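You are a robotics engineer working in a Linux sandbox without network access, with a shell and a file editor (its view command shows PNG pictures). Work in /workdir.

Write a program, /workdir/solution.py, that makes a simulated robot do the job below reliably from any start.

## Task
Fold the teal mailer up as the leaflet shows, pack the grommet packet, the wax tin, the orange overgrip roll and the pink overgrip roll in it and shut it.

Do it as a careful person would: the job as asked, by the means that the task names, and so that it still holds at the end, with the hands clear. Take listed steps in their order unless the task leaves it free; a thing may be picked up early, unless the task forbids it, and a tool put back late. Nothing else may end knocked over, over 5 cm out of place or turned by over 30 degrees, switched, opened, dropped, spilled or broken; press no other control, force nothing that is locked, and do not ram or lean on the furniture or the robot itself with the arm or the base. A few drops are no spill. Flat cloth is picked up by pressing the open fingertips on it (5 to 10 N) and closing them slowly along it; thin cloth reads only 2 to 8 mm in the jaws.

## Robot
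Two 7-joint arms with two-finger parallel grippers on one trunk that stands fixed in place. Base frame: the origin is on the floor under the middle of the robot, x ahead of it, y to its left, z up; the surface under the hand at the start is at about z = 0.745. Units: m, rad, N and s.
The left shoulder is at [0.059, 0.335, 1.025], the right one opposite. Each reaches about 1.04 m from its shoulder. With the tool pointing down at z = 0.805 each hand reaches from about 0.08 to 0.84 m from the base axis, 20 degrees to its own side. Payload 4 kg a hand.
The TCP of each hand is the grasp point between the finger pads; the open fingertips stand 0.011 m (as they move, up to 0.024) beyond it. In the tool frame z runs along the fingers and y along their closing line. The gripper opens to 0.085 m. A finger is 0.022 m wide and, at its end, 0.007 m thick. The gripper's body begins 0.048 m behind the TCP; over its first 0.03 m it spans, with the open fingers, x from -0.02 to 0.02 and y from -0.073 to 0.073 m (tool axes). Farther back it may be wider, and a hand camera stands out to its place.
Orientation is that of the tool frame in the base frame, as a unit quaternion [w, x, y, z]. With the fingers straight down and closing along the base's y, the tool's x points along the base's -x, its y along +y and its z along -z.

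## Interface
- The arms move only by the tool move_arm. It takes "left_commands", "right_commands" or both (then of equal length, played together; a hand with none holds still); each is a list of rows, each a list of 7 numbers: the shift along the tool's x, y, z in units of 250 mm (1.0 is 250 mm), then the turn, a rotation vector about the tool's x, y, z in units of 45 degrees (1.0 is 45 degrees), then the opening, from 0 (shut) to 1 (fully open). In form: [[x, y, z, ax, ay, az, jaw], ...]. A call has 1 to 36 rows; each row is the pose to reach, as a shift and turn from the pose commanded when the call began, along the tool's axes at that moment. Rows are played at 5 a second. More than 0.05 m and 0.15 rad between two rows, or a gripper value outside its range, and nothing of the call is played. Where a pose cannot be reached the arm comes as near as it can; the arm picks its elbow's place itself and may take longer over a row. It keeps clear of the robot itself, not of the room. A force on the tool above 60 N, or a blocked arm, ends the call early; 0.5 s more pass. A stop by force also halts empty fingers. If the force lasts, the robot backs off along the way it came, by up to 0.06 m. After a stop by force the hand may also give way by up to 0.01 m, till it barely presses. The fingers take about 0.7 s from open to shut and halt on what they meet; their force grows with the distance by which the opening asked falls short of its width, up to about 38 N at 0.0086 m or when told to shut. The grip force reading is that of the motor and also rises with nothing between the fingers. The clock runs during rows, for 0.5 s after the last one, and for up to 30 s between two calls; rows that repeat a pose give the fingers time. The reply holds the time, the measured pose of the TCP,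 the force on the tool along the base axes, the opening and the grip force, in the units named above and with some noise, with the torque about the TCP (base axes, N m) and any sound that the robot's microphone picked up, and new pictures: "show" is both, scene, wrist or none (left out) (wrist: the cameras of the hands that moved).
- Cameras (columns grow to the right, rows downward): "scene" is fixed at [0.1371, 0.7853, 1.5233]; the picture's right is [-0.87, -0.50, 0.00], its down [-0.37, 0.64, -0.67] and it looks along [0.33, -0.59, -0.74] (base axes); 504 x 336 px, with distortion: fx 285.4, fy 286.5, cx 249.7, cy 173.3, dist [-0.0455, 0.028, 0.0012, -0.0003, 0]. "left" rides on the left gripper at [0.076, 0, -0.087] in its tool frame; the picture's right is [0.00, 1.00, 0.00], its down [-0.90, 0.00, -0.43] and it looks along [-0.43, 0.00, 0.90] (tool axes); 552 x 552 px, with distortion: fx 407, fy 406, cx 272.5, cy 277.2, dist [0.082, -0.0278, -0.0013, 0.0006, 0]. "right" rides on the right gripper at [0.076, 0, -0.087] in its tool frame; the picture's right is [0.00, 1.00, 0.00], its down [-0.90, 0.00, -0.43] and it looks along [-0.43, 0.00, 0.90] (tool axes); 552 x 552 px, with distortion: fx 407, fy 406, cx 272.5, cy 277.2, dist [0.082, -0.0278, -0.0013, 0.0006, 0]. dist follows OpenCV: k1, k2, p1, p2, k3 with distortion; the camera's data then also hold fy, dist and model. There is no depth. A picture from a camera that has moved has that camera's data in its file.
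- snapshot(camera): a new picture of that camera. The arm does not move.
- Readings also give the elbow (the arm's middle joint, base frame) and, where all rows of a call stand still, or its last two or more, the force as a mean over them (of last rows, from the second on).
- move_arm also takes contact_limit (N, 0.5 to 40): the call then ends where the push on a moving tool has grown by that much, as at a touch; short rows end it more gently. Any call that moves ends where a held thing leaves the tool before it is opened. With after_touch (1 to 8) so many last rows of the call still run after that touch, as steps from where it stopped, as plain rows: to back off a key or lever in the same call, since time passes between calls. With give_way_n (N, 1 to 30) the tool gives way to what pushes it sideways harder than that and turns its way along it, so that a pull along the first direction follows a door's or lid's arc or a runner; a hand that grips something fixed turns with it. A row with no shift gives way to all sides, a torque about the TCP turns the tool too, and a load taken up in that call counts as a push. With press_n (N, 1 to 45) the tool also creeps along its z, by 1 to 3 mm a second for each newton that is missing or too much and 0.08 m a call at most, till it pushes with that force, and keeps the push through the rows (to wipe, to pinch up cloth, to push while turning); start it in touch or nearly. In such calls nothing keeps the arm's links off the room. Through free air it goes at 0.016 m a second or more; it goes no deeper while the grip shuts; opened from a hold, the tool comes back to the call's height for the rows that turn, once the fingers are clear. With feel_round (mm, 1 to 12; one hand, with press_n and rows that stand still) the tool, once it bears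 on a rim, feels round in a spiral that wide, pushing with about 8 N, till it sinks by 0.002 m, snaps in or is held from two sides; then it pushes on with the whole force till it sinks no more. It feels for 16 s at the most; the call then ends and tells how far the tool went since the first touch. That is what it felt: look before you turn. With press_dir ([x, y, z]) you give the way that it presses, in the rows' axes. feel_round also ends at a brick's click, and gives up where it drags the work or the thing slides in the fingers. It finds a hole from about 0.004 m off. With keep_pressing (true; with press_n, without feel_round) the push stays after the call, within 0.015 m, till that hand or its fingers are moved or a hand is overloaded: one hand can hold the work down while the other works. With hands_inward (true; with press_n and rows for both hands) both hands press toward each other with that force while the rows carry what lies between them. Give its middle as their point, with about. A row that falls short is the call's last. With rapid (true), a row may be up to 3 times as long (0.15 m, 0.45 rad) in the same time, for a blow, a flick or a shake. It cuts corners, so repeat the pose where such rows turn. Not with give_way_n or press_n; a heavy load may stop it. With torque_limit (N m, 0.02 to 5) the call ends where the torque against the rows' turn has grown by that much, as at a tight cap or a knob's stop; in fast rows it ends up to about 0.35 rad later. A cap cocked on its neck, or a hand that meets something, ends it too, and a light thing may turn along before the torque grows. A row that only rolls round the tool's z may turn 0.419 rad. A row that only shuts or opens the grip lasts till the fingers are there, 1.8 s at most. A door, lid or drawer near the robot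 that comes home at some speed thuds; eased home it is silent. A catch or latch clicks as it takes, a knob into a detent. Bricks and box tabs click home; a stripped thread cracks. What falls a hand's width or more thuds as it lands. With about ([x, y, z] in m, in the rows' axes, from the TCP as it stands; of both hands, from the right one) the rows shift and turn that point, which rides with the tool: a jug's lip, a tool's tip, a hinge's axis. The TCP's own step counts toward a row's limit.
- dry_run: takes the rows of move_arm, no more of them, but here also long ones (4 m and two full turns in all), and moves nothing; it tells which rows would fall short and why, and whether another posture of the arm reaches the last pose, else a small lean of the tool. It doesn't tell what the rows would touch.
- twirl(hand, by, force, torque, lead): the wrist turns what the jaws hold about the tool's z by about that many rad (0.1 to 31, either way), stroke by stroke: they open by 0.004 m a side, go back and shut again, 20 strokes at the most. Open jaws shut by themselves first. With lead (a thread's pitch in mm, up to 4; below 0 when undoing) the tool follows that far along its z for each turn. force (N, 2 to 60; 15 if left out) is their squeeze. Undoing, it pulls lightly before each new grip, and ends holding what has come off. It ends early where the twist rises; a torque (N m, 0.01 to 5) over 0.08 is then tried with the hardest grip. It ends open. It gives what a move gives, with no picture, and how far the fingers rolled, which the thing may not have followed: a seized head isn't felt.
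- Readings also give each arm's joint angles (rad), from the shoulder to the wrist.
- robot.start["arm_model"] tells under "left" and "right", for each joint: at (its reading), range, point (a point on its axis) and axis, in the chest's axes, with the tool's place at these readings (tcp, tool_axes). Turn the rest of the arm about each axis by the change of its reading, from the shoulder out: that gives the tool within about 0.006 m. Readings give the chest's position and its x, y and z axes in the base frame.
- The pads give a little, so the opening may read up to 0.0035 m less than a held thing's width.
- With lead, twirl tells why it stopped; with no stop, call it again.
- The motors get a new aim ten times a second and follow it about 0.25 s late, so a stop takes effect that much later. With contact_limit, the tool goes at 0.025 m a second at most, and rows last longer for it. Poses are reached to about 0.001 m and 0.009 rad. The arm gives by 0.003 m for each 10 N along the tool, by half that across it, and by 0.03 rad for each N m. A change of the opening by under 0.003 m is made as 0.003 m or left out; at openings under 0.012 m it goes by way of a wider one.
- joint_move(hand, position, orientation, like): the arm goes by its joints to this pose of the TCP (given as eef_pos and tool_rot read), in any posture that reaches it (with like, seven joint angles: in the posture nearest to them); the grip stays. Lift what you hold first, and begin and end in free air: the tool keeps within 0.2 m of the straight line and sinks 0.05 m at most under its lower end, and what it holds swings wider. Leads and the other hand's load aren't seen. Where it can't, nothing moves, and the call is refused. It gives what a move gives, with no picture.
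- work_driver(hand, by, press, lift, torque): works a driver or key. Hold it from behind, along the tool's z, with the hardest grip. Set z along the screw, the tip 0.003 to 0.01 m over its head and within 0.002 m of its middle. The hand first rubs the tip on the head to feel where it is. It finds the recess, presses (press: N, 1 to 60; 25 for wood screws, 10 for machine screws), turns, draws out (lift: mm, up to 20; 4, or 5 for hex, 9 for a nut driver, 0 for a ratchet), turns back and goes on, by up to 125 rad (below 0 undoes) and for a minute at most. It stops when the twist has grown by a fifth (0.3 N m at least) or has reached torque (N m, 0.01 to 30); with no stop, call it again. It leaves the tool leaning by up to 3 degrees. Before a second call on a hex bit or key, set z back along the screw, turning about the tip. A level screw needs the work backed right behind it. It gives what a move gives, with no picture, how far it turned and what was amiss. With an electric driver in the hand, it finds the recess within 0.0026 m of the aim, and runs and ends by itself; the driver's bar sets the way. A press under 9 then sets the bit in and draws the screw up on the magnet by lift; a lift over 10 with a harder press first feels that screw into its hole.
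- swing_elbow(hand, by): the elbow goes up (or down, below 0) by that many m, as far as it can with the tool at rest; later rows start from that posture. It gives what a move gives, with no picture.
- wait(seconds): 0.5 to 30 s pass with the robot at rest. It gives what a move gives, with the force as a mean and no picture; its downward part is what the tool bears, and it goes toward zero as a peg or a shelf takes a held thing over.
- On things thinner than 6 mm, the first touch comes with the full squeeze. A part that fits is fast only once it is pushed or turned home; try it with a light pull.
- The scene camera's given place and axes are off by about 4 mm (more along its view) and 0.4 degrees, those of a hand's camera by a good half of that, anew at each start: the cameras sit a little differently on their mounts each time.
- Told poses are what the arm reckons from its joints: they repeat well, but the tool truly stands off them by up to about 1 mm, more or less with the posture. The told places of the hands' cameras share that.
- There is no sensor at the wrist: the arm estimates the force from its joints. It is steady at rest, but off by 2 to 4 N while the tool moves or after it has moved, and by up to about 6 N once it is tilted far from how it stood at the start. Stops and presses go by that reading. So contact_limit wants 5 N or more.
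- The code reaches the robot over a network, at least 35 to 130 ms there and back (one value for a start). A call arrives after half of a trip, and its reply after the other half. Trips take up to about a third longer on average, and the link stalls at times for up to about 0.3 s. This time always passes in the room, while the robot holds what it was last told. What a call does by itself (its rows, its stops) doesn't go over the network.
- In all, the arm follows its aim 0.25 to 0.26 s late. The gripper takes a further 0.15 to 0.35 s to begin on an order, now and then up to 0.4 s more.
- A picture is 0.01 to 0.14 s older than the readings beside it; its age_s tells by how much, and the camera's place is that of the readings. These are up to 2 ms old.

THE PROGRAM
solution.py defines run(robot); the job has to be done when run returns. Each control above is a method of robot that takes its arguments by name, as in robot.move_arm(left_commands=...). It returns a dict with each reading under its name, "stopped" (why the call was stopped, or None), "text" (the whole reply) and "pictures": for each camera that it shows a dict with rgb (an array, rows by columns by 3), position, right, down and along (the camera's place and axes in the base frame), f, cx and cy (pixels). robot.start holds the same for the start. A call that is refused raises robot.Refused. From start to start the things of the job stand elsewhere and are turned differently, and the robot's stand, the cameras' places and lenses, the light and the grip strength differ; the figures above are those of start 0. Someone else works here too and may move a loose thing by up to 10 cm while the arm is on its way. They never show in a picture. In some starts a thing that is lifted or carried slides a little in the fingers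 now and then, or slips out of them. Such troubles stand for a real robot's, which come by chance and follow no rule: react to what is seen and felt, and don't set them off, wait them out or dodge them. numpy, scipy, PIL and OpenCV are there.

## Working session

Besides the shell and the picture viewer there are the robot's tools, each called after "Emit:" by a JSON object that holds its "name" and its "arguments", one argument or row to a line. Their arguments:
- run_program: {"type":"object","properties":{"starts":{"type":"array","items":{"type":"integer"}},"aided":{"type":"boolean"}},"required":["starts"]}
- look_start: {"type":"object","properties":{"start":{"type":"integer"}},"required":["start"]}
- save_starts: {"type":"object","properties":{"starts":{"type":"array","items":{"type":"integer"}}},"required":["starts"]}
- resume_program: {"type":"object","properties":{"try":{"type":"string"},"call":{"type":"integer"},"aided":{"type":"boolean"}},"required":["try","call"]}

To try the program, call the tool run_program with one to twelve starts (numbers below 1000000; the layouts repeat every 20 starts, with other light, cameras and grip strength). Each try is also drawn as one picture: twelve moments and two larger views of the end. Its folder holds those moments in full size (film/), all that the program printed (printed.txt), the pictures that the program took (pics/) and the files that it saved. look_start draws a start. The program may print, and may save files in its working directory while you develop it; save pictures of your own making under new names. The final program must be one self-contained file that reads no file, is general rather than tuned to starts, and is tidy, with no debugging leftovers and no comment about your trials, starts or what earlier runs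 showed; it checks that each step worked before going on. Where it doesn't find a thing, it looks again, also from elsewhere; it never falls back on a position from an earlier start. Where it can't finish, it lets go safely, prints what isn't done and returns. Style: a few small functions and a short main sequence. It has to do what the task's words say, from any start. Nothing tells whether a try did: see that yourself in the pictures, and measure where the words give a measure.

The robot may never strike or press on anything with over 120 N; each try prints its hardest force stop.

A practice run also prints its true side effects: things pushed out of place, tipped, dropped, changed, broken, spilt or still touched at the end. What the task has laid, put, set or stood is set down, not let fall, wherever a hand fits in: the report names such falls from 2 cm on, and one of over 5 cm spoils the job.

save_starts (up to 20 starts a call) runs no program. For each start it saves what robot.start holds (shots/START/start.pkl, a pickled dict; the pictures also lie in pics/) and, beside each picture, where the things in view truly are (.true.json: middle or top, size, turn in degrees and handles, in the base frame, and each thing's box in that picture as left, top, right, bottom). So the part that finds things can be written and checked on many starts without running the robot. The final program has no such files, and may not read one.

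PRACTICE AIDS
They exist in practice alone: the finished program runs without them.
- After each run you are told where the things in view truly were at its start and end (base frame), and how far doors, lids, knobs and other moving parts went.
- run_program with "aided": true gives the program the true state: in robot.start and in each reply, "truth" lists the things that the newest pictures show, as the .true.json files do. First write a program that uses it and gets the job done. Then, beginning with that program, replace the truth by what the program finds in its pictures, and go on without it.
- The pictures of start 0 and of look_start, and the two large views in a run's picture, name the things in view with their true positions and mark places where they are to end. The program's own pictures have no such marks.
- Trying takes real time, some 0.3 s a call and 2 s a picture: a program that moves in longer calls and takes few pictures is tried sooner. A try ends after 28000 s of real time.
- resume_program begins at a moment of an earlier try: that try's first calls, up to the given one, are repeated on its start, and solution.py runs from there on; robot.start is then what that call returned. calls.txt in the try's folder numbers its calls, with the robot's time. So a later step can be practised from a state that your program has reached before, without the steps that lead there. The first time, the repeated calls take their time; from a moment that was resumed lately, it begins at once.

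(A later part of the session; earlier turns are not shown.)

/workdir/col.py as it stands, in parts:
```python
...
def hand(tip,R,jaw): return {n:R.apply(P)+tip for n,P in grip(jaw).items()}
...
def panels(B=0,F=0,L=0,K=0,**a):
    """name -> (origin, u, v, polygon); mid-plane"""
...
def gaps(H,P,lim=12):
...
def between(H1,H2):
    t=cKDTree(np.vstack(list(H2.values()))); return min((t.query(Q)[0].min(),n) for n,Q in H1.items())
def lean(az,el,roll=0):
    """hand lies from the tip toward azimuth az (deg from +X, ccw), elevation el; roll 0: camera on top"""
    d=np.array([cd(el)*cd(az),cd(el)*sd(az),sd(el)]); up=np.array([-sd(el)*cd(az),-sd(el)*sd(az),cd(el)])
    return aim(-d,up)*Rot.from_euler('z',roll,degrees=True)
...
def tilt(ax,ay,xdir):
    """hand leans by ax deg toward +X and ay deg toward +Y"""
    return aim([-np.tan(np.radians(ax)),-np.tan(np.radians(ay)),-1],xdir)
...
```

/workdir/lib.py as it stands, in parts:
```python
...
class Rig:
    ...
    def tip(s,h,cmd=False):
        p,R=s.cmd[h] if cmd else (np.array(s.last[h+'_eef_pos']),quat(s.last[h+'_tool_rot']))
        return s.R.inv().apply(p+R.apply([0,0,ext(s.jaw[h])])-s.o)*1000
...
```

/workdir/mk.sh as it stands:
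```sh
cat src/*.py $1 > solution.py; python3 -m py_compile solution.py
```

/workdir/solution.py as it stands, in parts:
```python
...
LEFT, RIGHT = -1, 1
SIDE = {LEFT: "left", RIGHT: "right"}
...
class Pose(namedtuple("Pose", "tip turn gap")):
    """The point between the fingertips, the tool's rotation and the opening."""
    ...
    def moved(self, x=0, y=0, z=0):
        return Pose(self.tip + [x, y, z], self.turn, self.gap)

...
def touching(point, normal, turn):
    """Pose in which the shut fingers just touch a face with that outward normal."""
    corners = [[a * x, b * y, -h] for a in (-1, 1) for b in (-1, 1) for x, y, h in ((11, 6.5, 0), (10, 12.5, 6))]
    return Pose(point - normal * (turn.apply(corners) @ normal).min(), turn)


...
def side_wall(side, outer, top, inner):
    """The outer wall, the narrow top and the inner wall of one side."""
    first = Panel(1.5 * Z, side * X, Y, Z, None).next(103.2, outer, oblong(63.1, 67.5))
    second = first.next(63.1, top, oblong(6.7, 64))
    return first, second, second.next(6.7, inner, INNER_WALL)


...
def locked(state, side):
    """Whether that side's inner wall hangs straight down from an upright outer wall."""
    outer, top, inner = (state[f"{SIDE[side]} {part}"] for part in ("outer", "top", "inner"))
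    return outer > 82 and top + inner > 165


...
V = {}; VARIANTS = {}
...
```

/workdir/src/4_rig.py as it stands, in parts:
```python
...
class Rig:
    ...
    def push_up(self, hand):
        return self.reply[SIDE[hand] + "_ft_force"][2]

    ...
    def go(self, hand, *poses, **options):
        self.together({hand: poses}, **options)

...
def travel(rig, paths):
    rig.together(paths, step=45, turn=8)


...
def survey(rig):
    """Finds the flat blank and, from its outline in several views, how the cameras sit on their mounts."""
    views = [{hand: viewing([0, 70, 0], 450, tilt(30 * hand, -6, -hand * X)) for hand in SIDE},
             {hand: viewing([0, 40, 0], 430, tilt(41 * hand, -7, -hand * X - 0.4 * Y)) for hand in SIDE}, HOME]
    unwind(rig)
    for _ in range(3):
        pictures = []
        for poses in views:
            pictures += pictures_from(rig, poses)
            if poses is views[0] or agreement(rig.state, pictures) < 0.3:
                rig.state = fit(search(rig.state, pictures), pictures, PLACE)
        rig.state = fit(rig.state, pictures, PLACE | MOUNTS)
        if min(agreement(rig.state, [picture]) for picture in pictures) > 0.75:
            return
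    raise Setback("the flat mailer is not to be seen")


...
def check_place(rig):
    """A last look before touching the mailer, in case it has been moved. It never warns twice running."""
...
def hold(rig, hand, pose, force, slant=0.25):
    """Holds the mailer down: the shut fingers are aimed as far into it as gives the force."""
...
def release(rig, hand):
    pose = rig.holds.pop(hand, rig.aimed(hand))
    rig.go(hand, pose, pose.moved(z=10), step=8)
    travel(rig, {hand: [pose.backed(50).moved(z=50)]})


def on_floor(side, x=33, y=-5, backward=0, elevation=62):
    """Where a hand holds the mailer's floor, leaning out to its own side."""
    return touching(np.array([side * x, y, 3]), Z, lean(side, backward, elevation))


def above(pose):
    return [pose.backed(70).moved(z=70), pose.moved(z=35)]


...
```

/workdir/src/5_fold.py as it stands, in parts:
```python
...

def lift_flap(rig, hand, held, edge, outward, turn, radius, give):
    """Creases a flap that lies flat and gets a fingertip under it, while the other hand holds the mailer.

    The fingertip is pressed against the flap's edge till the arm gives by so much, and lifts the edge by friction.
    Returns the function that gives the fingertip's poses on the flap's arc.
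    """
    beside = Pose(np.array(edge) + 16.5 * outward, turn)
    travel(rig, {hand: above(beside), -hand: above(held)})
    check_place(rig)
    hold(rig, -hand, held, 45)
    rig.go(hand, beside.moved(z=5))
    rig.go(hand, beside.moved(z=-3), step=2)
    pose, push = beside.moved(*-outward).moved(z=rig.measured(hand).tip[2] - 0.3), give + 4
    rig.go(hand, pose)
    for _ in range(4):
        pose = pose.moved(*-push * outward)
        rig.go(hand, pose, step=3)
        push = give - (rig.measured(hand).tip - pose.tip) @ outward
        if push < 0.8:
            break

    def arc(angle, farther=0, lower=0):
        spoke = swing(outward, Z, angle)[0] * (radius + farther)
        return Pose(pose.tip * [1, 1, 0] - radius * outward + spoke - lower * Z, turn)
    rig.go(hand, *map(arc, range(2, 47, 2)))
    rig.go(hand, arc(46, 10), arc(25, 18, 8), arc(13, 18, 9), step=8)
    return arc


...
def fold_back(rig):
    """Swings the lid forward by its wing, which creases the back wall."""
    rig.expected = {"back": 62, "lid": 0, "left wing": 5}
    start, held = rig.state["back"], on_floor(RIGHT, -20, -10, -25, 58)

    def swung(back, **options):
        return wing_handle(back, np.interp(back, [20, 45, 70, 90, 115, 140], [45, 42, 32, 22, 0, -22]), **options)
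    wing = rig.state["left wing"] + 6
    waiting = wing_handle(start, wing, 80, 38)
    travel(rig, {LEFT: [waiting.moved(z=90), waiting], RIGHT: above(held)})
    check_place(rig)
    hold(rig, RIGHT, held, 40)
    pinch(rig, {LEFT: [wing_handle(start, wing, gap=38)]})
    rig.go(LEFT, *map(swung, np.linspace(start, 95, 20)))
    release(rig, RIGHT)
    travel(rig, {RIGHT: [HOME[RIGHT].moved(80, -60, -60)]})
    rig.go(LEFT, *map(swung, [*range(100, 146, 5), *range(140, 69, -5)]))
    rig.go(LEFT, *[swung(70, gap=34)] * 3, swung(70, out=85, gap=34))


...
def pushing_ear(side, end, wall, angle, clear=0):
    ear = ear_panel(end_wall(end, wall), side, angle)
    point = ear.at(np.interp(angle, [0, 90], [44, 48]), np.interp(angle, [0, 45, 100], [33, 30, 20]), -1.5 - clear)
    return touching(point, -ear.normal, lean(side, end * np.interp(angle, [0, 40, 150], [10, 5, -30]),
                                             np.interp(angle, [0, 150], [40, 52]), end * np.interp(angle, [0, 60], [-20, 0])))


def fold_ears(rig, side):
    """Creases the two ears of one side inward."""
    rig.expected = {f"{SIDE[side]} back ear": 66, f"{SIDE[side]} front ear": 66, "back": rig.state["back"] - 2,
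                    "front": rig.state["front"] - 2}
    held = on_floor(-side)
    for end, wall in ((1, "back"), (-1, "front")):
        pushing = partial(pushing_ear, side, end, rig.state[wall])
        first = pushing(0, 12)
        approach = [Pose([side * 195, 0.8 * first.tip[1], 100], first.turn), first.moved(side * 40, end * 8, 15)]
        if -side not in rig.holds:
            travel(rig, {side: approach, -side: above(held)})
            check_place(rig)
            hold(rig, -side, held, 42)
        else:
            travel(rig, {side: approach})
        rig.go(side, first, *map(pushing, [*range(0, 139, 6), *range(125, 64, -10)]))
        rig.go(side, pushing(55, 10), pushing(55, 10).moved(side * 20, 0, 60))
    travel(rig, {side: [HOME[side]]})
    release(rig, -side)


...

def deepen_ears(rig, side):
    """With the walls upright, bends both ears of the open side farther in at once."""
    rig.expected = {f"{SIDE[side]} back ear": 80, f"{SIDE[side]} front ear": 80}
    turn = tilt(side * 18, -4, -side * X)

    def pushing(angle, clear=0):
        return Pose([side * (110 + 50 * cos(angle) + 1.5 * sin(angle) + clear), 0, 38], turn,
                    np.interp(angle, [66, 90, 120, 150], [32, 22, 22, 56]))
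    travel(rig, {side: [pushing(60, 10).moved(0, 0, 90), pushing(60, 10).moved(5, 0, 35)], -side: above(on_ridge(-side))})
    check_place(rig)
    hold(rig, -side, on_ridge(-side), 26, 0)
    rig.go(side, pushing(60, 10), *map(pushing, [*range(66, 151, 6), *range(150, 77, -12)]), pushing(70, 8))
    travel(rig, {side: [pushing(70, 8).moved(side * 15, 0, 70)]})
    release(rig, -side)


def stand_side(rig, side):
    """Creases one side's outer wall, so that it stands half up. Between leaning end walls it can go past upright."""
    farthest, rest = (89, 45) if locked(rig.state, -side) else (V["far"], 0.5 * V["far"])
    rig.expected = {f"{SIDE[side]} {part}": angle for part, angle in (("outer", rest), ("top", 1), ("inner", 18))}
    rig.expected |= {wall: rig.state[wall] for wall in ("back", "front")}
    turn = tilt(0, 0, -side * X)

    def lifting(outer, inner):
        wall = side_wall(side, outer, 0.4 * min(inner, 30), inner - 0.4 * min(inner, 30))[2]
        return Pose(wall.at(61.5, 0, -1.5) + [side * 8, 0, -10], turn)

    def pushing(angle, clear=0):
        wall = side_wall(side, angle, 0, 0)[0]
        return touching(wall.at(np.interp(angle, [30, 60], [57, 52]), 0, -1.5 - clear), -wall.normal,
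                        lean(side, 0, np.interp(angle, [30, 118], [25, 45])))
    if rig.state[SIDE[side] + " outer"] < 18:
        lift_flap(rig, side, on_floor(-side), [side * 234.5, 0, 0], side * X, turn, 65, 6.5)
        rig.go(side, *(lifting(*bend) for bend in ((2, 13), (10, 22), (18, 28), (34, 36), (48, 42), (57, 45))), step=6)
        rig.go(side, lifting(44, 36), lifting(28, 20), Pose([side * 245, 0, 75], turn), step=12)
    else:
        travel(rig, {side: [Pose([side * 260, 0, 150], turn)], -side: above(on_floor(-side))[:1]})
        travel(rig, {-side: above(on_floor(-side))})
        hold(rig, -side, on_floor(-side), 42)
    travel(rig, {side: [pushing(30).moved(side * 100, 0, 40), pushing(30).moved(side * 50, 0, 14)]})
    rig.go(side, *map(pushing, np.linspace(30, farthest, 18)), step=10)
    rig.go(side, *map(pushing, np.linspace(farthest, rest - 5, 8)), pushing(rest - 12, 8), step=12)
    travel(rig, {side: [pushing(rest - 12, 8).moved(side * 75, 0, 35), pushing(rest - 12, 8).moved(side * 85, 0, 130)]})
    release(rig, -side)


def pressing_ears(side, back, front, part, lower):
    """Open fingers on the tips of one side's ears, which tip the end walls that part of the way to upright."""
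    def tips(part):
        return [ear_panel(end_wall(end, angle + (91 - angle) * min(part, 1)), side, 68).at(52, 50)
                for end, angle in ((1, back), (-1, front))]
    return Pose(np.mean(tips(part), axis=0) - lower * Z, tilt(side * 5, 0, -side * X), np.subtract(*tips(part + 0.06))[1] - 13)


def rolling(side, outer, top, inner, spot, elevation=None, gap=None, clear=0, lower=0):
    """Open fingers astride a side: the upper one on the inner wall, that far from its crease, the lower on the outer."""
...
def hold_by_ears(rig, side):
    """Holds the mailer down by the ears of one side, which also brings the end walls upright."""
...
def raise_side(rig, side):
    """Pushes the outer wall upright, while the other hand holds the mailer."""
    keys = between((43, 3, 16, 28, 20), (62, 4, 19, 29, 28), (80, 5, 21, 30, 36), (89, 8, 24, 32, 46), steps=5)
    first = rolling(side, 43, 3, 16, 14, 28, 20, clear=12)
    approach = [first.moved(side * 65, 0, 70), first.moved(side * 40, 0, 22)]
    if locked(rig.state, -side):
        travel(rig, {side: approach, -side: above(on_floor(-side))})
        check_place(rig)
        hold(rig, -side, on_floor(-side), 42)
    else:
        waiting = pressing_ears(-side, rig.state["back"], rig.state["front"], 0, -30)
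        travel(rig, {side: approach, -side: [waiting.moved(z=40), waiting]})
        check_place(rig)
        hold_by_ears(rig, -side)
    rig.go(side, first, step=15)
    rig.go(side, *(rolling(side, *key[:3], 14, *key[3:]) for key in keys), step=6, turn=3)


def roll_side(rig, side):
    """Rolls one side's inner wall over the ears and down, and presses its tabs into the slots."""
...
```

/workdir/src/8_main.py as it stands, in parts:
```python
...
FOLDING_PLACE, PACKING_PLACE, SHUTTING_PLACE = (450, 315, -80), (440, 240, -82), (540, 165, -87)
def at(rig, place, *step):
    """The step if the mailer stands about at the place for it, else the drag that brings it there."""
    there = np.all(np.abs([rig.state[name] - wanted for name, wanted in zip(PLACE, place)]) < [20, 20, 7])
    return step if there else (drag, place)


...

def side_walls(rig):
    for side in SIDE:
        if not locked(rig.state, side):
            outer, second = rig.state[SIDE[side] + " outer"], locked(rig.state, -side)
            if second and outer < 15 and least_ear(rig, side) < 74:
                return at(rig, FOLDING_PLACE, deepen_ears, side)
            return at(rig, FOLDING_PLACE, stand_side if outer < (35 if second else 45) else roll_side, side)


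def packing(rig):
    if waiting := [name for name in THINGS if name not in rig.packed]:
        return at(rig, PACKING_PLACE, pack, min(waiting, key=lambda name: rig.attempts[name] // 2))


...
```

```bash
cd /workdir && for s in 0 7 10 17; do echo start $s; W=200 N=400 ./lg 047_start$s 'hold:|==look' | awk '/^==/{print line; line=""; next} /hold:587/{line=line" || "} /hold:5/{match($0,/d\[[^]]*\]/); d=substr($0,RSTART,RLENGTH); n=split(d,a," "); match($0,/F\[[^]]*\]/); line=line" "a[n]substr($0,RSTART,RLENGTH)}' | grep . | head -6; done; W=200 N=400 ./lg 047_start10 '.' | grep -E "^#(8[89]|9[0-9]|10[0-9]|11[01]) |#9[0-9] t" | cut -c1-150
```

```text
start 0
 ||  0.6]F[0 -1 -3] 8.3]F[1 -3 6] 21.4]F[3 -9 18] 32.9]F[5 -13 30]
 ||  0.1]F[0 1 0] 8.3]F[2 -2 9] 21.5]F[6 -7 26] 32.9]F[10 -11 42]
 ||  0.1]F[1 1 0] 8.2]F[1 -3 20] 18.9]F[1 -6 47]
 ||  -0.2]F[0 0 -1] 8.5]F[1 -4 22] 15.3]F[1 -5 37]
 ||  -0.5]F[0 -1 -1] 8.3]F[2 -3 9] 21.6]F[7 -9 26] 33.1]F[10 -13 40]
 ||  -0.3]F[1 -1 -2] 8.3]F[3 -4 10] 21.6]F[8 -8 26] 32.9]F[11 -13 40]
start 7
 ||  0.2]F[-1 0 -1] 8.4]F[2 -2 7] 21.6]F[3 -6 21] 32.6]F[6 -11 32]
 ||  -0.4]F[0 0 3] 8.4]F[3 -2 9] 21.6]F[8 -6 27] 33]F[13 -10 42]
 ||  -0.4]F[0 -1 0] 8.2]F[0 -2 21] 18.9]F[0 -7 48]
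 ||  -0.2]F[1 -1 0] 8.3]F[2 -6 22] 16.6]F[3 -8 42]
 ||  -0.7]F[0 1 0] 8.5]F[3 -2 11] 21.7]F[9 -7 28] 32.7]F[11 -12 42]
 ||  -0]F[-1 2 -2] 8.4]F[1 -2 11] 21.5]F[6 -8 28] 32.9]F[10 -13 43]
start 10
 ||  -0.2]F[1 -1 1] 8.3]F[2 -4 10] 21.6]F[4 -9 27] 32.9]F[7 -15 42]
 ||  0.3]F[0 0 1] 8.3]F[3 -5 12] 21.5]F[9 -9 32] 27.4]F[11 -11 41]
 ||  0.1]F[0 1 4] 8.5]F[0 -3 22] 21.4]F[-1 -8 54]
 ||  -0.7]F[1 0 4] 8.3]F[1 -2 23] 20.3]F[1 -7 52]
 ||  -0.4]F[1 0 3] 8.3]F[1 -3 23] 18.3]F[2 -7 48]
 ||  0.1]F[0 0 1] 8.5]F[2 -4 12] 21.8]F[7 -10 29] 33.1]F[9 -14 42]
start 17
 ||  -0.1]F[3 1 2] 8.3]F[6 0 13] 21.6]F[11 -4 33] 30.8]F[15 -8 50]
 ||  0.2]F[1 1 -2] 8.4]F[4 2 15] 20.1]F[7 1 37]
 ||  0.5]F[1 0 2] 8]F[1 -2 21] 20.7]F[1 -5 50]
 ||  -0.2]F[-1 0 1] 8.3]F[0 -5 20] 18.1]F[1 -8 46]
 ||  0.2]F[2 2 -1] 8.5]F[6 -2 10] 21.8]F[9 -7 26] 33.1]F[13 -11 40]
 ||  -0]F[1 1 0] 8.3]F[4 -4 11] 21.6]F[7 -8 26] 32.9]F[12 -13 40]
#88 back_off:631 L[13 24 9] d[1 0.2 0.1] g14 F[0 1 4]
#89 back_off:631 L[-27 23 65] d[2.1 0 -1.2] g14 F[1 0 1]
#90 back_off:631 L[-39 23 141] d[2 0.8 -1.4] g14 F[0 0 0]
#91 back_off:631 R[29 -139 5] d[-0.6 -1.6 1] g14 F[2 -1 -1]
#92 back_off:631 R[29 -138 75] d[-0.1 -1.6 0.8] g14 F[1 0 -2]
#93 back_off:631 R[29 -136 156] d[-0.4 -0.7 1.8] g14 F[0 -1 0]
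#94 look:562 L[-112 -52 303] d[0.7 1.4 -1.1] g0 F[0 0 1] R[121 -57 300] d[-0.5 -0.8 1] g0 F[-2 -3 0]
==look #98 t=170 cpu=0.5 TRUE x=455 y=312 yaw=-79 B=61 lbe=-1 lW=5 rbe=-1 rfe=1 | ERR x-0.1 y+2.1 yaw+0.4
#99 lift_flap:644 L[15 20 44] d[-0 -0.2 -0.6] g0 F[1 1 2] R[30 -145 35] d[-0.5 0.3 0.5] g0 F[1 -1 1]
#103 hold:587 L[15 20 11] d[0 0.1 -0.7] g0 F[1 0 4]
#104 hold:591 L[14 20 9] d[0.6 0.3 8.3] g0 F[1 -2 23]
#105 hold:591 L[14 20 9] d[2.3 0.2 20.3] g0 F[1 -7 52]
#106 lift_flap:647 Lhold F[1 -7 52] R[30 -145 6] d[-0.1 -0.2 0.7] g0 F[0 -1 1]
#107 lift_flap:648 Lhold F[1 -7 52] R[30 -145 0] d[-0.2 0.4 3.1] g0 F[2 -2 4]
#108 lift_flap:650 Lhold F[1 -7 52] R[31 -144 0] d[0.6 0.2 0.2] g0 F[0 -1 0]
#109 lift_flap:653 Lhold F[1 -6 51] R[29 -140 0] d[-0.7 -12 0.4] g0 F[5 -16 4]
#110 lift_flap:661 Lhold F[1 -4 50] R[29 -117 49] d[-0.9 -8.1 4.3] g0 F[5 -13 7]
#111 lift_flap:662 Lhold F[1 -4 51] R[30 -143 9] d[-0.1 0.5 -0.2] g0 F[0 0 2]
```

```bash
cd /workdir && python3 - <<'E'
s=open('src/5_fold.py').read()
s=s.replace("def lift_flap(rig, hand, held, edge, outward, turn, radius, give):","def lift_flap(rig, hand, held, edge, outward, turn, radius, give):")
s=s.replace("    hold(rig, -hand, held, 45)\n","    hold(rig, -hand, held, 29 + 1.2 * give)\n")
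s=s.replace("hold(rig, RIGHT, held, 40)","hold(rig, RIGHT, held, 36)")
s=s.replace("np.interp(angle, [0, 45, 100], [33, 30, 20]), -1.5 - clear)","np.interp(angle, [0, 45, 100, 150], [33, 30, 20, V['low']]), -1.5 - clear)")
s=s.replace("""{f"{SIDE[side]} back ear": 66, f"{SIDE[side]} front ear": 66, "back\"""","""{f"{SIDE[side]} back ear": 77, f"{SIDE[side]} front ear": 77, "back\"""")
s=s.replace("            hold(rig, -side, held, 42)\n","            hold(rig, -side, held, 34)\n")
s=s.replace("[*range(0, 139, 6), *range(125, 64, -10)]))\n        rig.go(side, pushing(55, 10), pushing(55, 10).moved(side * 20, 0, 60))",
 "np.linspace(0, V['ear'], 25)))\n        rig.go(side, *map(pushing, range(140, 69, -10)), pushing(62, 10), pushing(62, 10).moved(side * 20, 0, 60))")
a=s.index("def deepen_ears"); b=s.index("def stand_side")
open('old/deepen.py','w').write(s[a:b]); s=s[:a]+s[b:]
a=s.index("def stand_side"); b=s.index("def pressing_ears")
s=s[:a]+'''def stand_side(rig, side):
    """Creases one side's outer wall, so that it stands half up."""
    names = [f"{SIDE[side]} {part}" for part in ("outer", "top", "inner")]
    rig.expected = dict(zip(names, (43, 1, 17)))
    turn, held = tilt(0, 0, -side * X), on_floor(-side)

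    def lifting(outer, inner):
        wall = side_wall(side, outer, 0.4 * min(inner, 30), inner - 0.4 * min(inner, 30))[2]
        return Pose(wall.at(61.5, 0, -1.5) + [side * 8, 0, -10], turn)

    def pushing(angle, clear=0):
        wall = side_wall(side, angle, 0, 0)[0]
        return touching(wall.at(np.interp(angle, [30, 60], [57, 52]), 0, -1.5 - clear), -wall.normal,
                        lean(side, 0, np.interp(angle, [30, 92], [25, 39])))
    if side_wall(side, *(rig.state[name] for name in names))[2].at(61.5)[2] < 15:
        lift_flap(rig, side, held, [side * 234.5, 0, 0], side * X, turn, 65, 6.5)
    else:
        travel(rig, {side: above(Pose([side * 262, 0, 0], turn)), -side: above(held)})
        check_place(rig)
        hold(rig, -side, held, 34)
    rig.go(side, *(lifting(*bend) for bend in ((2, 13), (10, 22), (18, 28), (34, 36), (48, 42), (57, 45))), step=6)
    rig.go(side, lifting(44, 36), lifting(28, 20), Pose([side * 245, 0, 75], turn), step=12)
    travel(rig, {side: [pushing(30).moved(side * 100, 0, 40), pushing(30).moved(side * 50, 0, 14)]})
    rig.go(side, *map(pushing, np.linspace(30, 93, 14)), step=10)
    rig.go(side, *map(pushing, np.linspace(93, 40, 7)), pushing(33, 8), step=12)
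    travel(rig, {side: [pushing(33, 8).moved(side * 75, 0, 35), pushing(33, 8).moved(side * 85, 0, 130)]})
    release(rig, -side)


'''+s[b:]
s=s.replace("side, 68).at(52, 50)","side, 77).at(52, 50)").replace("tilt(side * 5, 0, -side * X), np.subtract","tilt(side * 9, 0, -side * X), np.subtract")
s=s.replace('''    first = rolling(side, 43, 3, 16, 14, 28, 20, clear=12)
''','''    outer, second = rig.state[SIDE[side] + " outer"], locked(rig.state, -side)
    first = rolling(side, min(outer, 43), 3, 16, 14, 28, 20, clear=12)
''')
s=s.replace('''    if locked(rig.state, -side):
        travel(rig, {side: approach, -side: above(on_floor(-side))})
        check_place(rig)
        hold(rig, -side, on_floor(-side), 42)
    else:
        waiting = pressing_ears(-side, rig.state["back"], rig.state["front"], 0, -30)
        travel(rig, {side: approach, -side: [waiting.moved(z=40), waiting]})
        check_place(rig)
        hold_by_ears(rig, -side)
    rig.go(side, first, step=15)
''','''    waiting = pressing_ears(-side, rig.state["back"], rig.state["front"], 0, -30)
    travel(rig, {side: approach, -side: above(on_floor(-side)) if second else [waiting.moved(z=40), waiting]})
    check_place(rig)
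    rig.go(side, first, rolling(side, outer - 3, 3, 16, 14, 28, 20), step=10)
    if second:
        hold(rig, -side, on_floor(-side), 36)
    else:
        hold_by_ears(rig, -side)
''')
open('src/5_fold.py','w').write(s)
s=open('src/4_rig.py').read()
s=s.replace("""    for _ in range(3):
        rig.go(hand, *[pose.moved(*depth * way)] * 2, step=3)
        felt = rig.push_up(hand) - free
        if felt > 0.88 * force or depth >= 34:
            break
        depth = min(34, depth * min(2.5, force / max(felt, 1)))
""","""    for _ in range(4):
        rig.go(hand, *[pose.moved(*depth * way)] * 2, step=3)
        felt = rig.push_up(hand) - free
        last, depth = depth, min(32, 2 + (depth - 2) * min(2.6, force / max(felt, 1)))
        if abs(felt - force) < 0.11 * force or depth == last:
            break
""")
open('src/4_rig.py','w').write(s)
s=open('src/8_main.py').read()
a=s.index("def side_walls"); b=s.index("def packing")
s=s[:a]+'''def side_walls(rig):
    unlocked = [side for side in SIDE if not locked(rig.state, side)]
    for side in unlocked:
        if rig.state[SIDE[side] + " outer"] < 30:
            return at(rig, FOLDING_PLACE, stand_side, side)
    if unlocked:
        return at(rig, FOLDING_PLACE, roll_side, unlocked[0])


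'''+s[b:]
open('src/8_main.py','w').write(s)
E
sh mk.sh; echo "V=dict(ear=156,low=8)" >> solution.py; python3 fake.py c sides 10; grep -n "^def \|^LAY" col.py; python3 - <<'E'
from solution import *
import col
for end,wall in((1,57),(-1,64)):
  for low in (6,10):
    V['low']=low
    for a in (120,140,156):
        p=pushing_ear(1,end,wall,a); H=col.hand(p.tip,p.turn,0); h=on_floor(-1)
        print(end,low,a,p.tip.round(),[(round(g,1),x,y) for g,x,y in col.gaps(H,col.panels(B=57,F=64,**{'rbe' if end>0 else 'rfe':min(a,142)}),lim=12)[:4]],round(col.between(H,col.hand(h.tip,h.turn,0))[0]))
E
```

```text
The mailer is folded, packed and shut.
layout 10 (0.416, 0.162, -86.0) 77 calls 671 rows
   look lj7 0.09@562, maxy -0.83@562
   stand_side-1 maxy -0.87@787
   roll_side-1 lj6 0.18@845, lj7 0.04@845, maxy -0.85@845, gap r link-rW 7.77@865
   roll_side1 hands 21.80@856, gap l link-L 8.00@845
6:def prism(poly,x0,x1,d=4):
13:def sdf(P,Q):
19:def rect(a,b,c,d): return [(a,c),(b,c),(b,d),(a,d)]
20:def cyl(r,h0,h1,d=7):
23:def grip(jaw):
36:def hand(tip,R,jaw): return {n:R.apply(P)+tip for n,P in grip(jaw).items()}
39:def panels(B=0,F=0,L=0,K=0,**a):
55:def gaps(H,P,lim=12):
68:def fmt(G): return ' '.join('%s-%s:%.0f'%(a,b,g) for g,a,b in G)
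69:def between(H1,H2):
71:def lean(az,el,roll=0):
76:LAY=[];LEAF=[]
82:def reach(h,W,lay,q=None,shift=(0,0)):
88:def reach_all(h,W,shift=(0,0),lays=(0,2,7,8,11,13,17,18)):
93:def tilt(ax,ay,xdir):
96:def leaflet(H,foot):
1 6 120 [83. 36. 38.] [(np.float64(0.0), 'pad', 'rbe'), (np.float64(5.0), 'back', 'rbe')] 78
1 6 140 [68. 40. 29.] [(np.float64(0.0), 'pad', 'rbe'), (np.float64(3.9), 'back', 'rbe')] 58
1 6 156 [59. 48. 21.] [(np.float64(-10.6), 'pad', 'rbe'), (np.float64(-6.6), 'back', 'rbe')] 50
1 10 120 [83. 37. 40.] [(np.float64(0.0), 'pad', 'rbe'), (np.float64(5.0), 'back', 'rbe')] 79
1 10 140 [68. 42. 32.] [(np.float64(0.0), 'pad', 'rbe'), (np.float64(3.9), 'back', 'rbe')] 60
1 10 156 [59. 50. 24.] [(np.float64(-10.6), 'pad', 'rbe'), (np.float64(-6.6), 'back', 'rbe')] 53
-1 6 120 [ 84. -31.  35.] [(np.float64(0.0), 'pad', 'rfe'), (np.float64(4.7), 'back', 'rfe')] 76
-1 6 140 [ 69. -37.  26.] [(np.float64(0.0), 'pad', 'rfe'), (np.float64(3.4), 'back', 'rfe')] 55
-1 6 156 [ 60. -44.  19.] [(np.float64(-10.5), 'pad', 'rfe'), (np.float64(-6.9), 'back', 'rfe')] 44
-1 10 120 [ 84. -32.  36.] [(np.float64(0.0), 'pad', 'rfe'), (np.float64(4.7), 'back', 'rfe')] 77
-1 10 140 [ 69. -38.  29.] [(np.float64(0.0), 'pad', 'rfe'), (np.float64(3.4), 'back', 'rfe')] 56
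-1 10 156 [ 60. -46.  23.] [(np.float64(-10.5), 'pad', 'rfe'), (np.float64(-6.9), 'back', 'rfe')] 46
```

```bash
cd /workdir && sh mk.sh dev.py; echo "VARIANTS = {356: dict(ear=146, low=8), 459: dict(ear=152, low=8), 416: dict(ear=158, low=8), 366: dict(ear=152, low=14)}; SHOW = {'fold_ears', 'hold_by_ears', 'raise_side', 'roll_side'}" >> solution.py
```

```text
(no output)
```

Emit:
{"name": "run_program", "arguments": {
  "starts": [0,7,10,17],
  "aided": true
}}

```text
start 0: the program ran to its end; ended at 819 s after 359 calls; force stops 0; side effects: none; picture: runs/048_start0/film.png
truly, at the start (base frame, m): teal mailer middle [0.356, 0.292, 0.746], turned -71.0 degrees; grommet packet middle [0.403, -0.127, 0.765], turned -50.0 degrees; teal mailer inside top [0.36, 0.293, 0.748], turned -71.0 degrees; wax tin middle [0.453, -0.195, 0.764], turned -54.0 degrees; orange overgrip roll middle [0.322, -0.187, 0.767], turned -54.0 degrees; pink overgrip roll middle [0.372, -0.254, 0.767], turned -34.0 degrees; order board middle [0.389, -0.19, 0.749], turned -54.0 degrees; teal mailer right outer wall middle [0.4, 0.164, 0.746], turned to 0.0 degrees (shut 90.0, open 0.0); teal mailer right wall top middle [0.411, 0.131, 0.746], turned to 0.0 degrees (shut 90.0, open 0.0); teal mailer right back ear middle [0.49, 0.2, 0.746], turned to 0.0 degrees (shut 90.0, open 0.0); teal mailer right inner wall middle [0.422, 0.098, 0.746], turned to 0.0 degrees (shut 90.0, open 0.0); teal mailer right front ear middle [0.307, 0.137, 0.746], turned to -0.0 degrees (shut 90.0, open 0.0); teal mailer back wall middle [0.449, 0.323, 0.746], turned to -0.0 degrees (shut 90.0, open 0.0); teal mailer right lid wing middle [0.579, 0.246, 0.746], turned to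 0.0 degrees (shut 90.0, open 0.0); teal mailer front wall middle [0.264, 0.26, 0.746], turned to 0.0 degrees (shut 90.0, open 0.0); teal mailer lid middle [0.54, 0.355, 0.746], turned to 0.0 degrees (shut 90.0, open 0.0)
truly, at the end (base frame, m): teal mailer middle [0.457, 0.318, 0.746], turned -82.0 degrees; grommet packet middle [0.403, -0.127, 0.765], turned -50.0 degrees; teal mailer inside top [0.461, 0.318, 0.748], turned -82.0 degrees; wax tin middle [0.453, -0.195, 0.764], turned -54.0 degrees; orange overgrip roll middle [0.322, -0.187, 0.767], turned -54.0 degrees; pink overgrip roll middle [0.372, -0.254, 0.767], turned -34.0 degrees; teal mailer left inner wall middle [0.44, 0.435, 0.815], turned to 67.8 degrees (shut 90.0, open 0.0); teal mailer right lid wing middle [0.598, 0.222, 0.861], turned to -1.5 degrees (shut 90.0, open 0.0); teal mailer left wall top middle [0.436, 0.462, 0.797], turned to 36.1 degrees (shut 90.0, open 0.0); teal mailer right front ear middle [0.421, 0.2, 0.785], turned to 68.2 degrees (shut 90.0, open 0.0); teal mailer left lid wing middle [0.565, 0.451, 0.861], turned to -2.9 degrees (shut 90.0, open 0.0); teal mailer left front ear middle [0.391, 0.417, 0.785], turned to 74.6 degrees (shut 90.0, open 0.0); teal mailer tuck flap middle [0.623, 0.342, 0.943], turned to 0.1 degrees (shut 90.0, open 0.0); teal mailer right back ear middle [0.526, 0.219, 0.786], turned to 74.0 degrees (shut 90.0, open 0.0); teal mailer right inner wall middle [0.486, 0.12, 0.774], turned to 15.8 degrees (shut 90.0, open 0.0); teal mailer lid middle [0.58, 0.336, 0.86], turned to -1.2 degrees (shut 90.0, open 0.0)
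truly, parts that move: teal mailer right outer wall turns from 90 (shut) to 0 (open) degrees: 0 at the start, 0 to 89.8 on the way, 11.1 at the end; teal mailer right wall top turns from 90 (shut) to 0 (open) degrees: 0 at the start, -1 to 13.1 on the way, -0.2 at the end; teal mailer right back ear turns from 90 (shut) to 0 (open) degrees: 0 at the start, -1.2 to 143.7 on the way, 74 at the end; teal mailer right inner wall turns from 90 (shut) to 0 (open) degrees: 0 at the start, 0 to 37.1 on the way, 15.8 at the end; teal mailer right front ear turns from 90 (shut) to 0 (open) degrees: -0 at the start, -1 to 143.3 on the way, 68.2 at the end; teal mailer back wall turns from 90 (shut) to 0 (open) degrees: -0 at the start, -0.1 to 95 on the way, 91.5 at the end; teal mailer right lid wing turns from 90 (shut) to 0 (open) degrees: 0 at the start, -2.4 to 0.3 on the way, -1.5 at the end; teal mailer front wall turns from 90 (shut) to 0 (open) degrees: 0 at the start, 0 to 91.5 on the way, 67.9 at the end
Setback in 'roll_side': the fingers missed the side wall.
Setback in 'roll_side': stopped in row 4 (left hand): the held thing left the tool; the commanded pose is now the measured one.
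Setback in 'roll_side': stopped in row 3 (left hand): the held thing left the tool; the commanded pose is now the measured one.
Not done: side walls, packing, shutting (the step 'roll_side' does not work).

start 7: the program ran to its end; ended at 837 s after 373 calls; force stops 0; side effects: none; picture: runs/048_start7/film.png
truly, at the start (base frame, m): teal mailer middle [0.459, 0.258, 0.746], turned -84.0 degrees; grommet packet middle [0.373, -0.117, 0.765], turned 87.0 degrees; teal mailer inside top [0.463, 0.258, 0.748], turned -84.0 degrees; wax tin middle [0.384, -0.034, 0.764], turned 83.0 degrees; orange overgrip roll middle [0.472, -0.13, 0.767], turned 83.0 degrees; pink overgrip roll middle [0.483, -0.046, 0.767], turned 103.0 degrees; teal mailer left outer wall middle [0.446, 0.392, 0.746], turned to 0.0 degrees (shut 90.0, open 0.0); teal mailer left back ear middle [0.543, 0.396, 0.746], turned to 0.0 degrees (shut 90.0, open 0.0); teal mailer left wall top middle [0.443, 0.427, 0.746], turned to 0.0 degrees (shut 90.0, open 0.0); teal mailer back wall middle [0.557, 0.267, 0.746], turned to -0.0 degrees (shut 90.0, open 0.0); teal mailer left inner wall middle [0.439, 0.461, 0.746], turned to 0.0 degrees (shut 90.0, open 0.0); teal mailer left front ear middle [0.35, 0.377, 0.746], turned to -0.0 degrees (shut 90.0, open 0.0); teal mailer left lid wing middle [0.643, 0.392, 0.746], turned to 0.0 degrees (shut 90.0, open 0.0); teal mailer front wall middle [0.362, 0.248, 0.746], turned to 0.0 degrees (shut 90.0, open 0.0); teal mailer lid middle [0.653, 0.277, 0.746], turned to 0.0 degrees (shut 90.0, open 0.0); order board middle [0.426, -0.082, 0.749], turned 83.0 degrees
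truly, at the end (base frame, m): teal mailer middle [0.45, 0.313, 0.746], turned -79.0 degrees; grommet packet middle [0.373, -0.117, 0.765], turned 87.0 degrees; teal mailer inside top [0.454, 0.314, 0.748], turned -79.0 degrees; wax tin middle [0.384, -0.034, 0.764], turned 83.0 degrees; orange overgrip roll middle [0.472, -0.13, 0.767], turned 83.0 degrees; pink overgrip roll middle [0.483, -0.046, 0.767], turned 103.0 degrees; teal mailer left inner wall middle [0.416, 0.484, 0.818], turned to 1.9 degrees (shut 90.0, open 0.0); teal mailer right front ear middle [0.421, 0.198, 0.785], turned to 76.2 degrees (shut 90.0, open 0.0); teal mailer left lid wing middle [0.557, 0.452, 0.858], turned to 3.7 degrees (shut 90.0, open 0.0); teal mailer left wall top middle [0.421, 0.461, 0.793], turned to 1.1 degrees (shut 90.0, open 0.0); teal mailer left front ear middle [0.38, 0.407, 0.786], turned to 78.4 degrees (shut 90.0, open 0.0); teal mailer right lid wing middle [0.603, 0.225, 0.857], turned to -1.4 degrees (shut 90.0, open 0.0); teal mailer tuck flap middle [0.627, 0.348, 0.935], turned to 0.1 degrees (shut 90.0, open 0.0); teal mailer right inner wall middle [0.488, 0.119, 0.778], turned to 15.6 degrees (shut 90.0, open 0.0); teal mailer right back ear middle [0.526, 0.219, 0.787], turned to 76.2 degrees (shut 90.0, open 0.0); teal mailer left back ear middle [0.485, 0.428, 0.787], turned to 78.9 degrees (shut 90.0, open 0.0)
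truly, parts that move: teal mailer left outer wall turns from 90 (shut) to 0 (open) degrees: 0 at the start, 0 to 93 on the way, 44.4 at the end; teal mailer left back ear turns from 90 (shut) to 0 (open) degrees: 0 at the start, -1.4 to 150.9 on the way, 78.9 at the end; teal mailer left wall top turns from 90 (shut) to 0 (open) degrees: 0 at the start, -10.7 to 14.3 on the way, 1.1 at the end; teal mailer back wall turns from 90 (shut) to 0 (open) degrees: -0 at the start, -0.1 to 96.3 on the way, 59.5 at the end; teal mailer left inner wall turns from 90 (shut) to 0 (open) degrees: 0 at the start, -20.5 to 44.2 on the way, 1.9 at the end; teal mailer left front ear turns from 90 (shut) to 0 (open) degrees: -0 at the start, -0.9 to 154.1 on the way, 78.4 at the end; teal mailer left lid wing turns from 90 (shut) to 0 (open) degrees: 0 at the start, 0 to 80.3 on the way, 3.7 at the end; teal mailer front wall turns from 90 (shut) to 0 (open) degrees: 0 at the start, 0 to 92 on the way, 68.1 at the end
Setback in 'roll_side': the fingers missed the side wall.
Setback in 'roll_side': the fingers missed the side wall.
Setback in 'roll_side': the fingers missed the side wall.
Setback in 'roll_side': the fingers missed the side wall.
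Not done: side walls, packing, shutting (the step 'roll_side' does not work).

start 10: the program ran to its end; ended at 892 s after 380 calls; force stops 1, the hardest at 60 N; side effects: none; picture: runs/048_start10/film.png
truly, at the start (base frame, m): teal mailer middle [0.416, 0.162, 0.746], turned -86.0 degrees; grommet packet middle [0.487, -0.274, 0.765], turned -113.0 degrees; teal mailer inside top [0.42, 0.162, 0.748], turned -86.0 degrees; wax tin middle [0.449, -0.349, 0.764], turned -117.0 degrees; orange overgrip roll middle [0.397, -0.229, 0.767], turned -117.0 degrees; pink overgrip roll middle [0.36, -0.304, 0.767], turned -97.0 degrees; teal mailer right back ear middle [0.52, 0.038, 0.746], turned to 0.0 degrees (shut 90.0, open 0.0); teal mailer back wall middle [0.514, 0.168, 0.746], turned to -0.0 degrees (shut 90.0, open 0.0); teal mailer right lid wing middle [0.619, 0.058, 0.746], turned to 0.0 degrees (shut 90.0, open 0.0); order board middle [0.425, -0.29, 0.749], turned -117.0 degrees; teal mailer lid middle [0.61, 0.174, 0.746], turned to 0.0 degrees (shut 90.0, open 0.0); teal mailer right outer wall middle [0.424, 0.027, 0.746], turned to 0.0 degrees (shut 90.0, open 0.0); teal mailer right wall top middle [0.426, -0.008, 0.746], turned to 0.0 degrees (shut 90.0, open 0.0); red scrap tray middle [0.541, -0.525, 0.759], turned -90.0 degrees; teal mailer right inner wall middle [0.428, -0.042, 0.746], turned to 0.0 degrees (shut 90.0, open 0.0); teal mailer tuck flap middle [0.702, 0.179, 0.746], turned to -0.0 degrees (shut 90.0, open 0.0)
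truly, at the end (base frame, m): teal mailer middle [0.45, 0.312, 0.746], turned -79.0 degrees; grommet packet middle [0.487, -0.274, 0.765], turned -113.0 degrees; teal mailer inside top [0.454, 0.313, 0.748], turned -79.0 degrees; wax tin middle [0.449, -0.349, 0.764], turned -117.0 degrees; orange overgrip roll middle [0.397, -0.229, 0.767], turned -117.0 degrees; pink overgrip roll middle [0.36, -0.304, 0.767], turned -97.0 degrees; teal mailer left inner wall middle [0.418, 0.48, 0.821], turned to 1.6 degrees (shut 90.0, open 0.0); teal mailer right front ear middle [0.42, 0.201, 0.786], turned to 82.4 degrees (shut 90.0, open 0.0); teal mailer left wall top middle [0.422, 0.458, 0.795], turned to 1.1 degrees (shut 90.0, open 0.0); teal mailer left lid wing middle [0.557, 0.449, 0.859], turned to 4.7 degrees (shut 90.0, open 0.0); teal mailer right lid wing middle [0.602, 0.223, 0.858], turned to -1.4 degrees (shut 90.0, open 0.0); teal mailer left front ear middle [0.381, 0.406, 0.785], turned to 80.0 degrees (shut 90.0, open 0.0); teal mailer tuck flap middle [0.626, 0.345, 0.936], turned to 0.1 degrees (shut 90.0, open 0.0); teal mailer right inner wall middle [0.486, 0.117, 0.778], turned to 15.2 degrees (shut 90.0, open 0.0); teal mailer right back ear middle [0.524, 0.219, 0.787], turned to 80.0 degrees (shut 90.0, open 0.0); teal mailer left back ear middle [0.486, 0.425, 0.788], turned to 81.5 degrees (shut 90.0, open 0.0)
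truly, parts that move: teal mailer right back ear turns from 90 (shut) to 0 (open) degrees: 0 at the start, -1.3 to 155.3 on the way, 80 at the end; teal mailer back wall turns from 90 (shut) to 0 (open) degrees: -0 at the start, -0.1 to 94.7 on the way, 59.9 at the end; teal mailer right lid wing turns from 90 (shut) to 0 (open) degrees: 0 at the start, -2.2 to 0.3 on the way, -1.4 at the end; teal mailer lid turns from 90 (shut) to 0 (open) degrees: 0 at the start, -1.3 to 7.1 on the way, -0.9 at the end; teal mailer right outer wall turns from 90 (shut) to 0 (open) degrees: 0 at the start, 0 to 94.3 on the way, 12.6 at the end; teal mailer right wall top turns from 90 (shut) to 0 (open) degrees: 0 at the start, 0 to 14.9 on the way, 2.9 at the end; teal mailer right inner wall turns from 90 (shut) to 0 (open) degrees: 0 at the start, 0 to 36.3 on the way, 15.2 at the end; teal mailer tuck flap turns from 90 (shut) to 0 (open) degrees: -0 at the start, -0 to 0.2 on the way, 0.1 at the end
Setback in 'stand_side': stopped in row 8 (left hand): the force on the tool passed its limit at 60 N (the readings are from after the stop); the commanded pose is now the measured one.
Setback in 'roll_side': the fingers missed the side wall.
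Setback in 'roll_side': the fingers missed the side wall.
Setback in 'roll_side': the fingers missed the side wall.
Setback in 'roll_side': the fingers missed the side wall.
Setback in 'roll_side': the fingers missed the side wall.
Not done: side walls, packing, shutting (the step 'roll_side' does not work).

start 17: the program ran to its end; ended at 841 s after 373 calls; force stops 0; side effects: none; picture: runs/048_start17/film.png
truly, at the start (base frame, m): teal mailer middle [0.366, 0.119, 0.746], turned -108.0 degrees; grommet packet middle [0.534, -0.302, 0.765], turned -154.0 degrees; teal mailer inside top [0.37, 0.118, 0.748], turned -108.0 degrees; wax tin middle [0.456, -0.333, 0.764], turned -158.0 degrees; orange overgrip roll middle [0.497, -0.209, 0.767], turned -158.0 degrees; pink overgrip roll middle [0.419, -0.24, 0.767], turned -138.0 degrees; teal mailer back wall middle [0.459, 0.088, 0.746], turned to -0.0 degrees (shut 90.0, open 0.0); teal mailer lid middle [0.551, 0.059, 0.746], turned to 0.0 degrees (shut 90.0, open 0.0); teal mailer left back ear middle [0.498, 0.212, 0.746], turned to 0.0 degrees (shut 90.0, open 0.0); teal mailer right back ear middle [0.418, -0.035, 0.746], turned to 0.0 degrees (shut 90.0, open 0.0); order board middle [0.477, -0.273, 0.749], turned -158.0 degrees; teal mailer left lid wing middle [0.588, 0.168, 0.746], turned to 0.0 degrees (shut 90.0, open 0.0); teal mailer right lid wing middle [0.517, -0.052, 0.746], turned to 0.0 degrees (shut 90.0, open 0.0); teal mailer left outer wall middle [0.408, 0.247, 0.746], turned to 0.0 degrees (shut 90.0, open 0.0); teal mailer right outer wall middle [0.324, -0.01, 0.746], turned to 0.0 degrees (shut 90.0, open 0.0); teal mailer front wall middle [0.273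, 0.149, 0.746], turned to 0.0 degrees (shut 90.0, open 0.0)
truly, at the end (base frame, m): teal mailer middle [0.454, 0.322, 0.746], turned -82.0 degrees; grommet packet middle [0.534, -0.302, 0.765], turned -154.0 degrees; teal mailer inside top [0.458, 0.323, 0.748], turned -82.0 degrees; wax tin middle [0.456, -0.333, 0.764], turned -158.0 degrees; orange overgrip roll middle [0.497, -0.209, 0.767], turned -158.0 degrees; pink overgrip roll middle [0.419, -0.24, 0.767], turned -138.0 degrees; teal mailer left inner wall middle [0.438, 0.437, 0.815], turned to 67.8 degrees (shut 90.0, open 0.0); teal mailer right lid wing middle [0.598, 0.226, 0.86], turned to -1.5 degrees (shut 90.0, open 0.0); teal mailer left wall top middle [0.434, 0.465, 0.798], turned to 36.7 degrees (shut 90.0, open 0.0); teal mailer right front ear middle [0.418, 0.203, 0.785], turned to 63.0 degrees (shut 90.0, open 0.0); teal mailer left front ear middle [0.389, 0.421, 0.785], turned to 76.6 degrees (shut 90.0, open 0.0); teal mailer left lid wing middle [0.566, 0.455, 0.86], turned to -2.4 degrees (shut 90.0, open 0.0); teal mailer tuck flap middle [0.625, 0.347, 0.94], turned to 0.1 degrees (shut 90.0, open 0.0); teal mailer right inner wall middle [0.482, 0.127, 0.778], turned to 10.1 degrees (shut 90.0, open 0.0); teal mailer right back ear middle [0.525, 0.222, 0.786], turned to 70.7 degrees (shut 90.0, open 0.0); teal mailer left outer wall middle [0.437, 0.445, 0.771], turned to 50.0 degrees (shut 90.0, open 0.0)
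truly, parts that move: teal mailer back wall turns from 90 (shut) to 0 (open) degrees: -0 at the start, -0.1 to 94.2 on the way, 91.5 at the end; teal mailer lid turns from 90 (shut) to 0 (open) degrees: 0 at the start, -1.3 to 7.3 on the way, -1.2 at the end; teal mailer left back ear turns from 90 (shut) to 0 (open) degrees: 0 at the start, -1.3 to 151.3 on the way, 79.5 at the end; teal mailer right back ear turns from 90 (shut) to 0 (open) degrees: 0 at the start, -1.3 to 149.5 on the way, 70.7 at the end; teal mailer left lid wing turns from 90 (shut) to 0 (open) degrees: 0 at the start, -4.6 to 79.2 on the way, -2.4 at the end; teal mailer right lid wing turns from 90 (shut) to 0 (open) degrees: 0 at the start, -2.3 to 0.4 on the way, -1.5 at the end; teal mailer left outer wall turns from 90 (shut) to 0 (open) degrees: 0 at the start, 0 to 92.8 on the way, 50 at the end; teal mailer right outer wall turns from 90 (shut) to 0 (open) degrees: 0 at the start, 0 to 91.6 on the way, 11.3 at the end
Setback in 'roll_side': stopped in row 7 (left hand): the held thing left the tool; the commanded pose is now the measured one.
Not done: side walls, packing, shutting (the step 'roll_side' does not work).
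```

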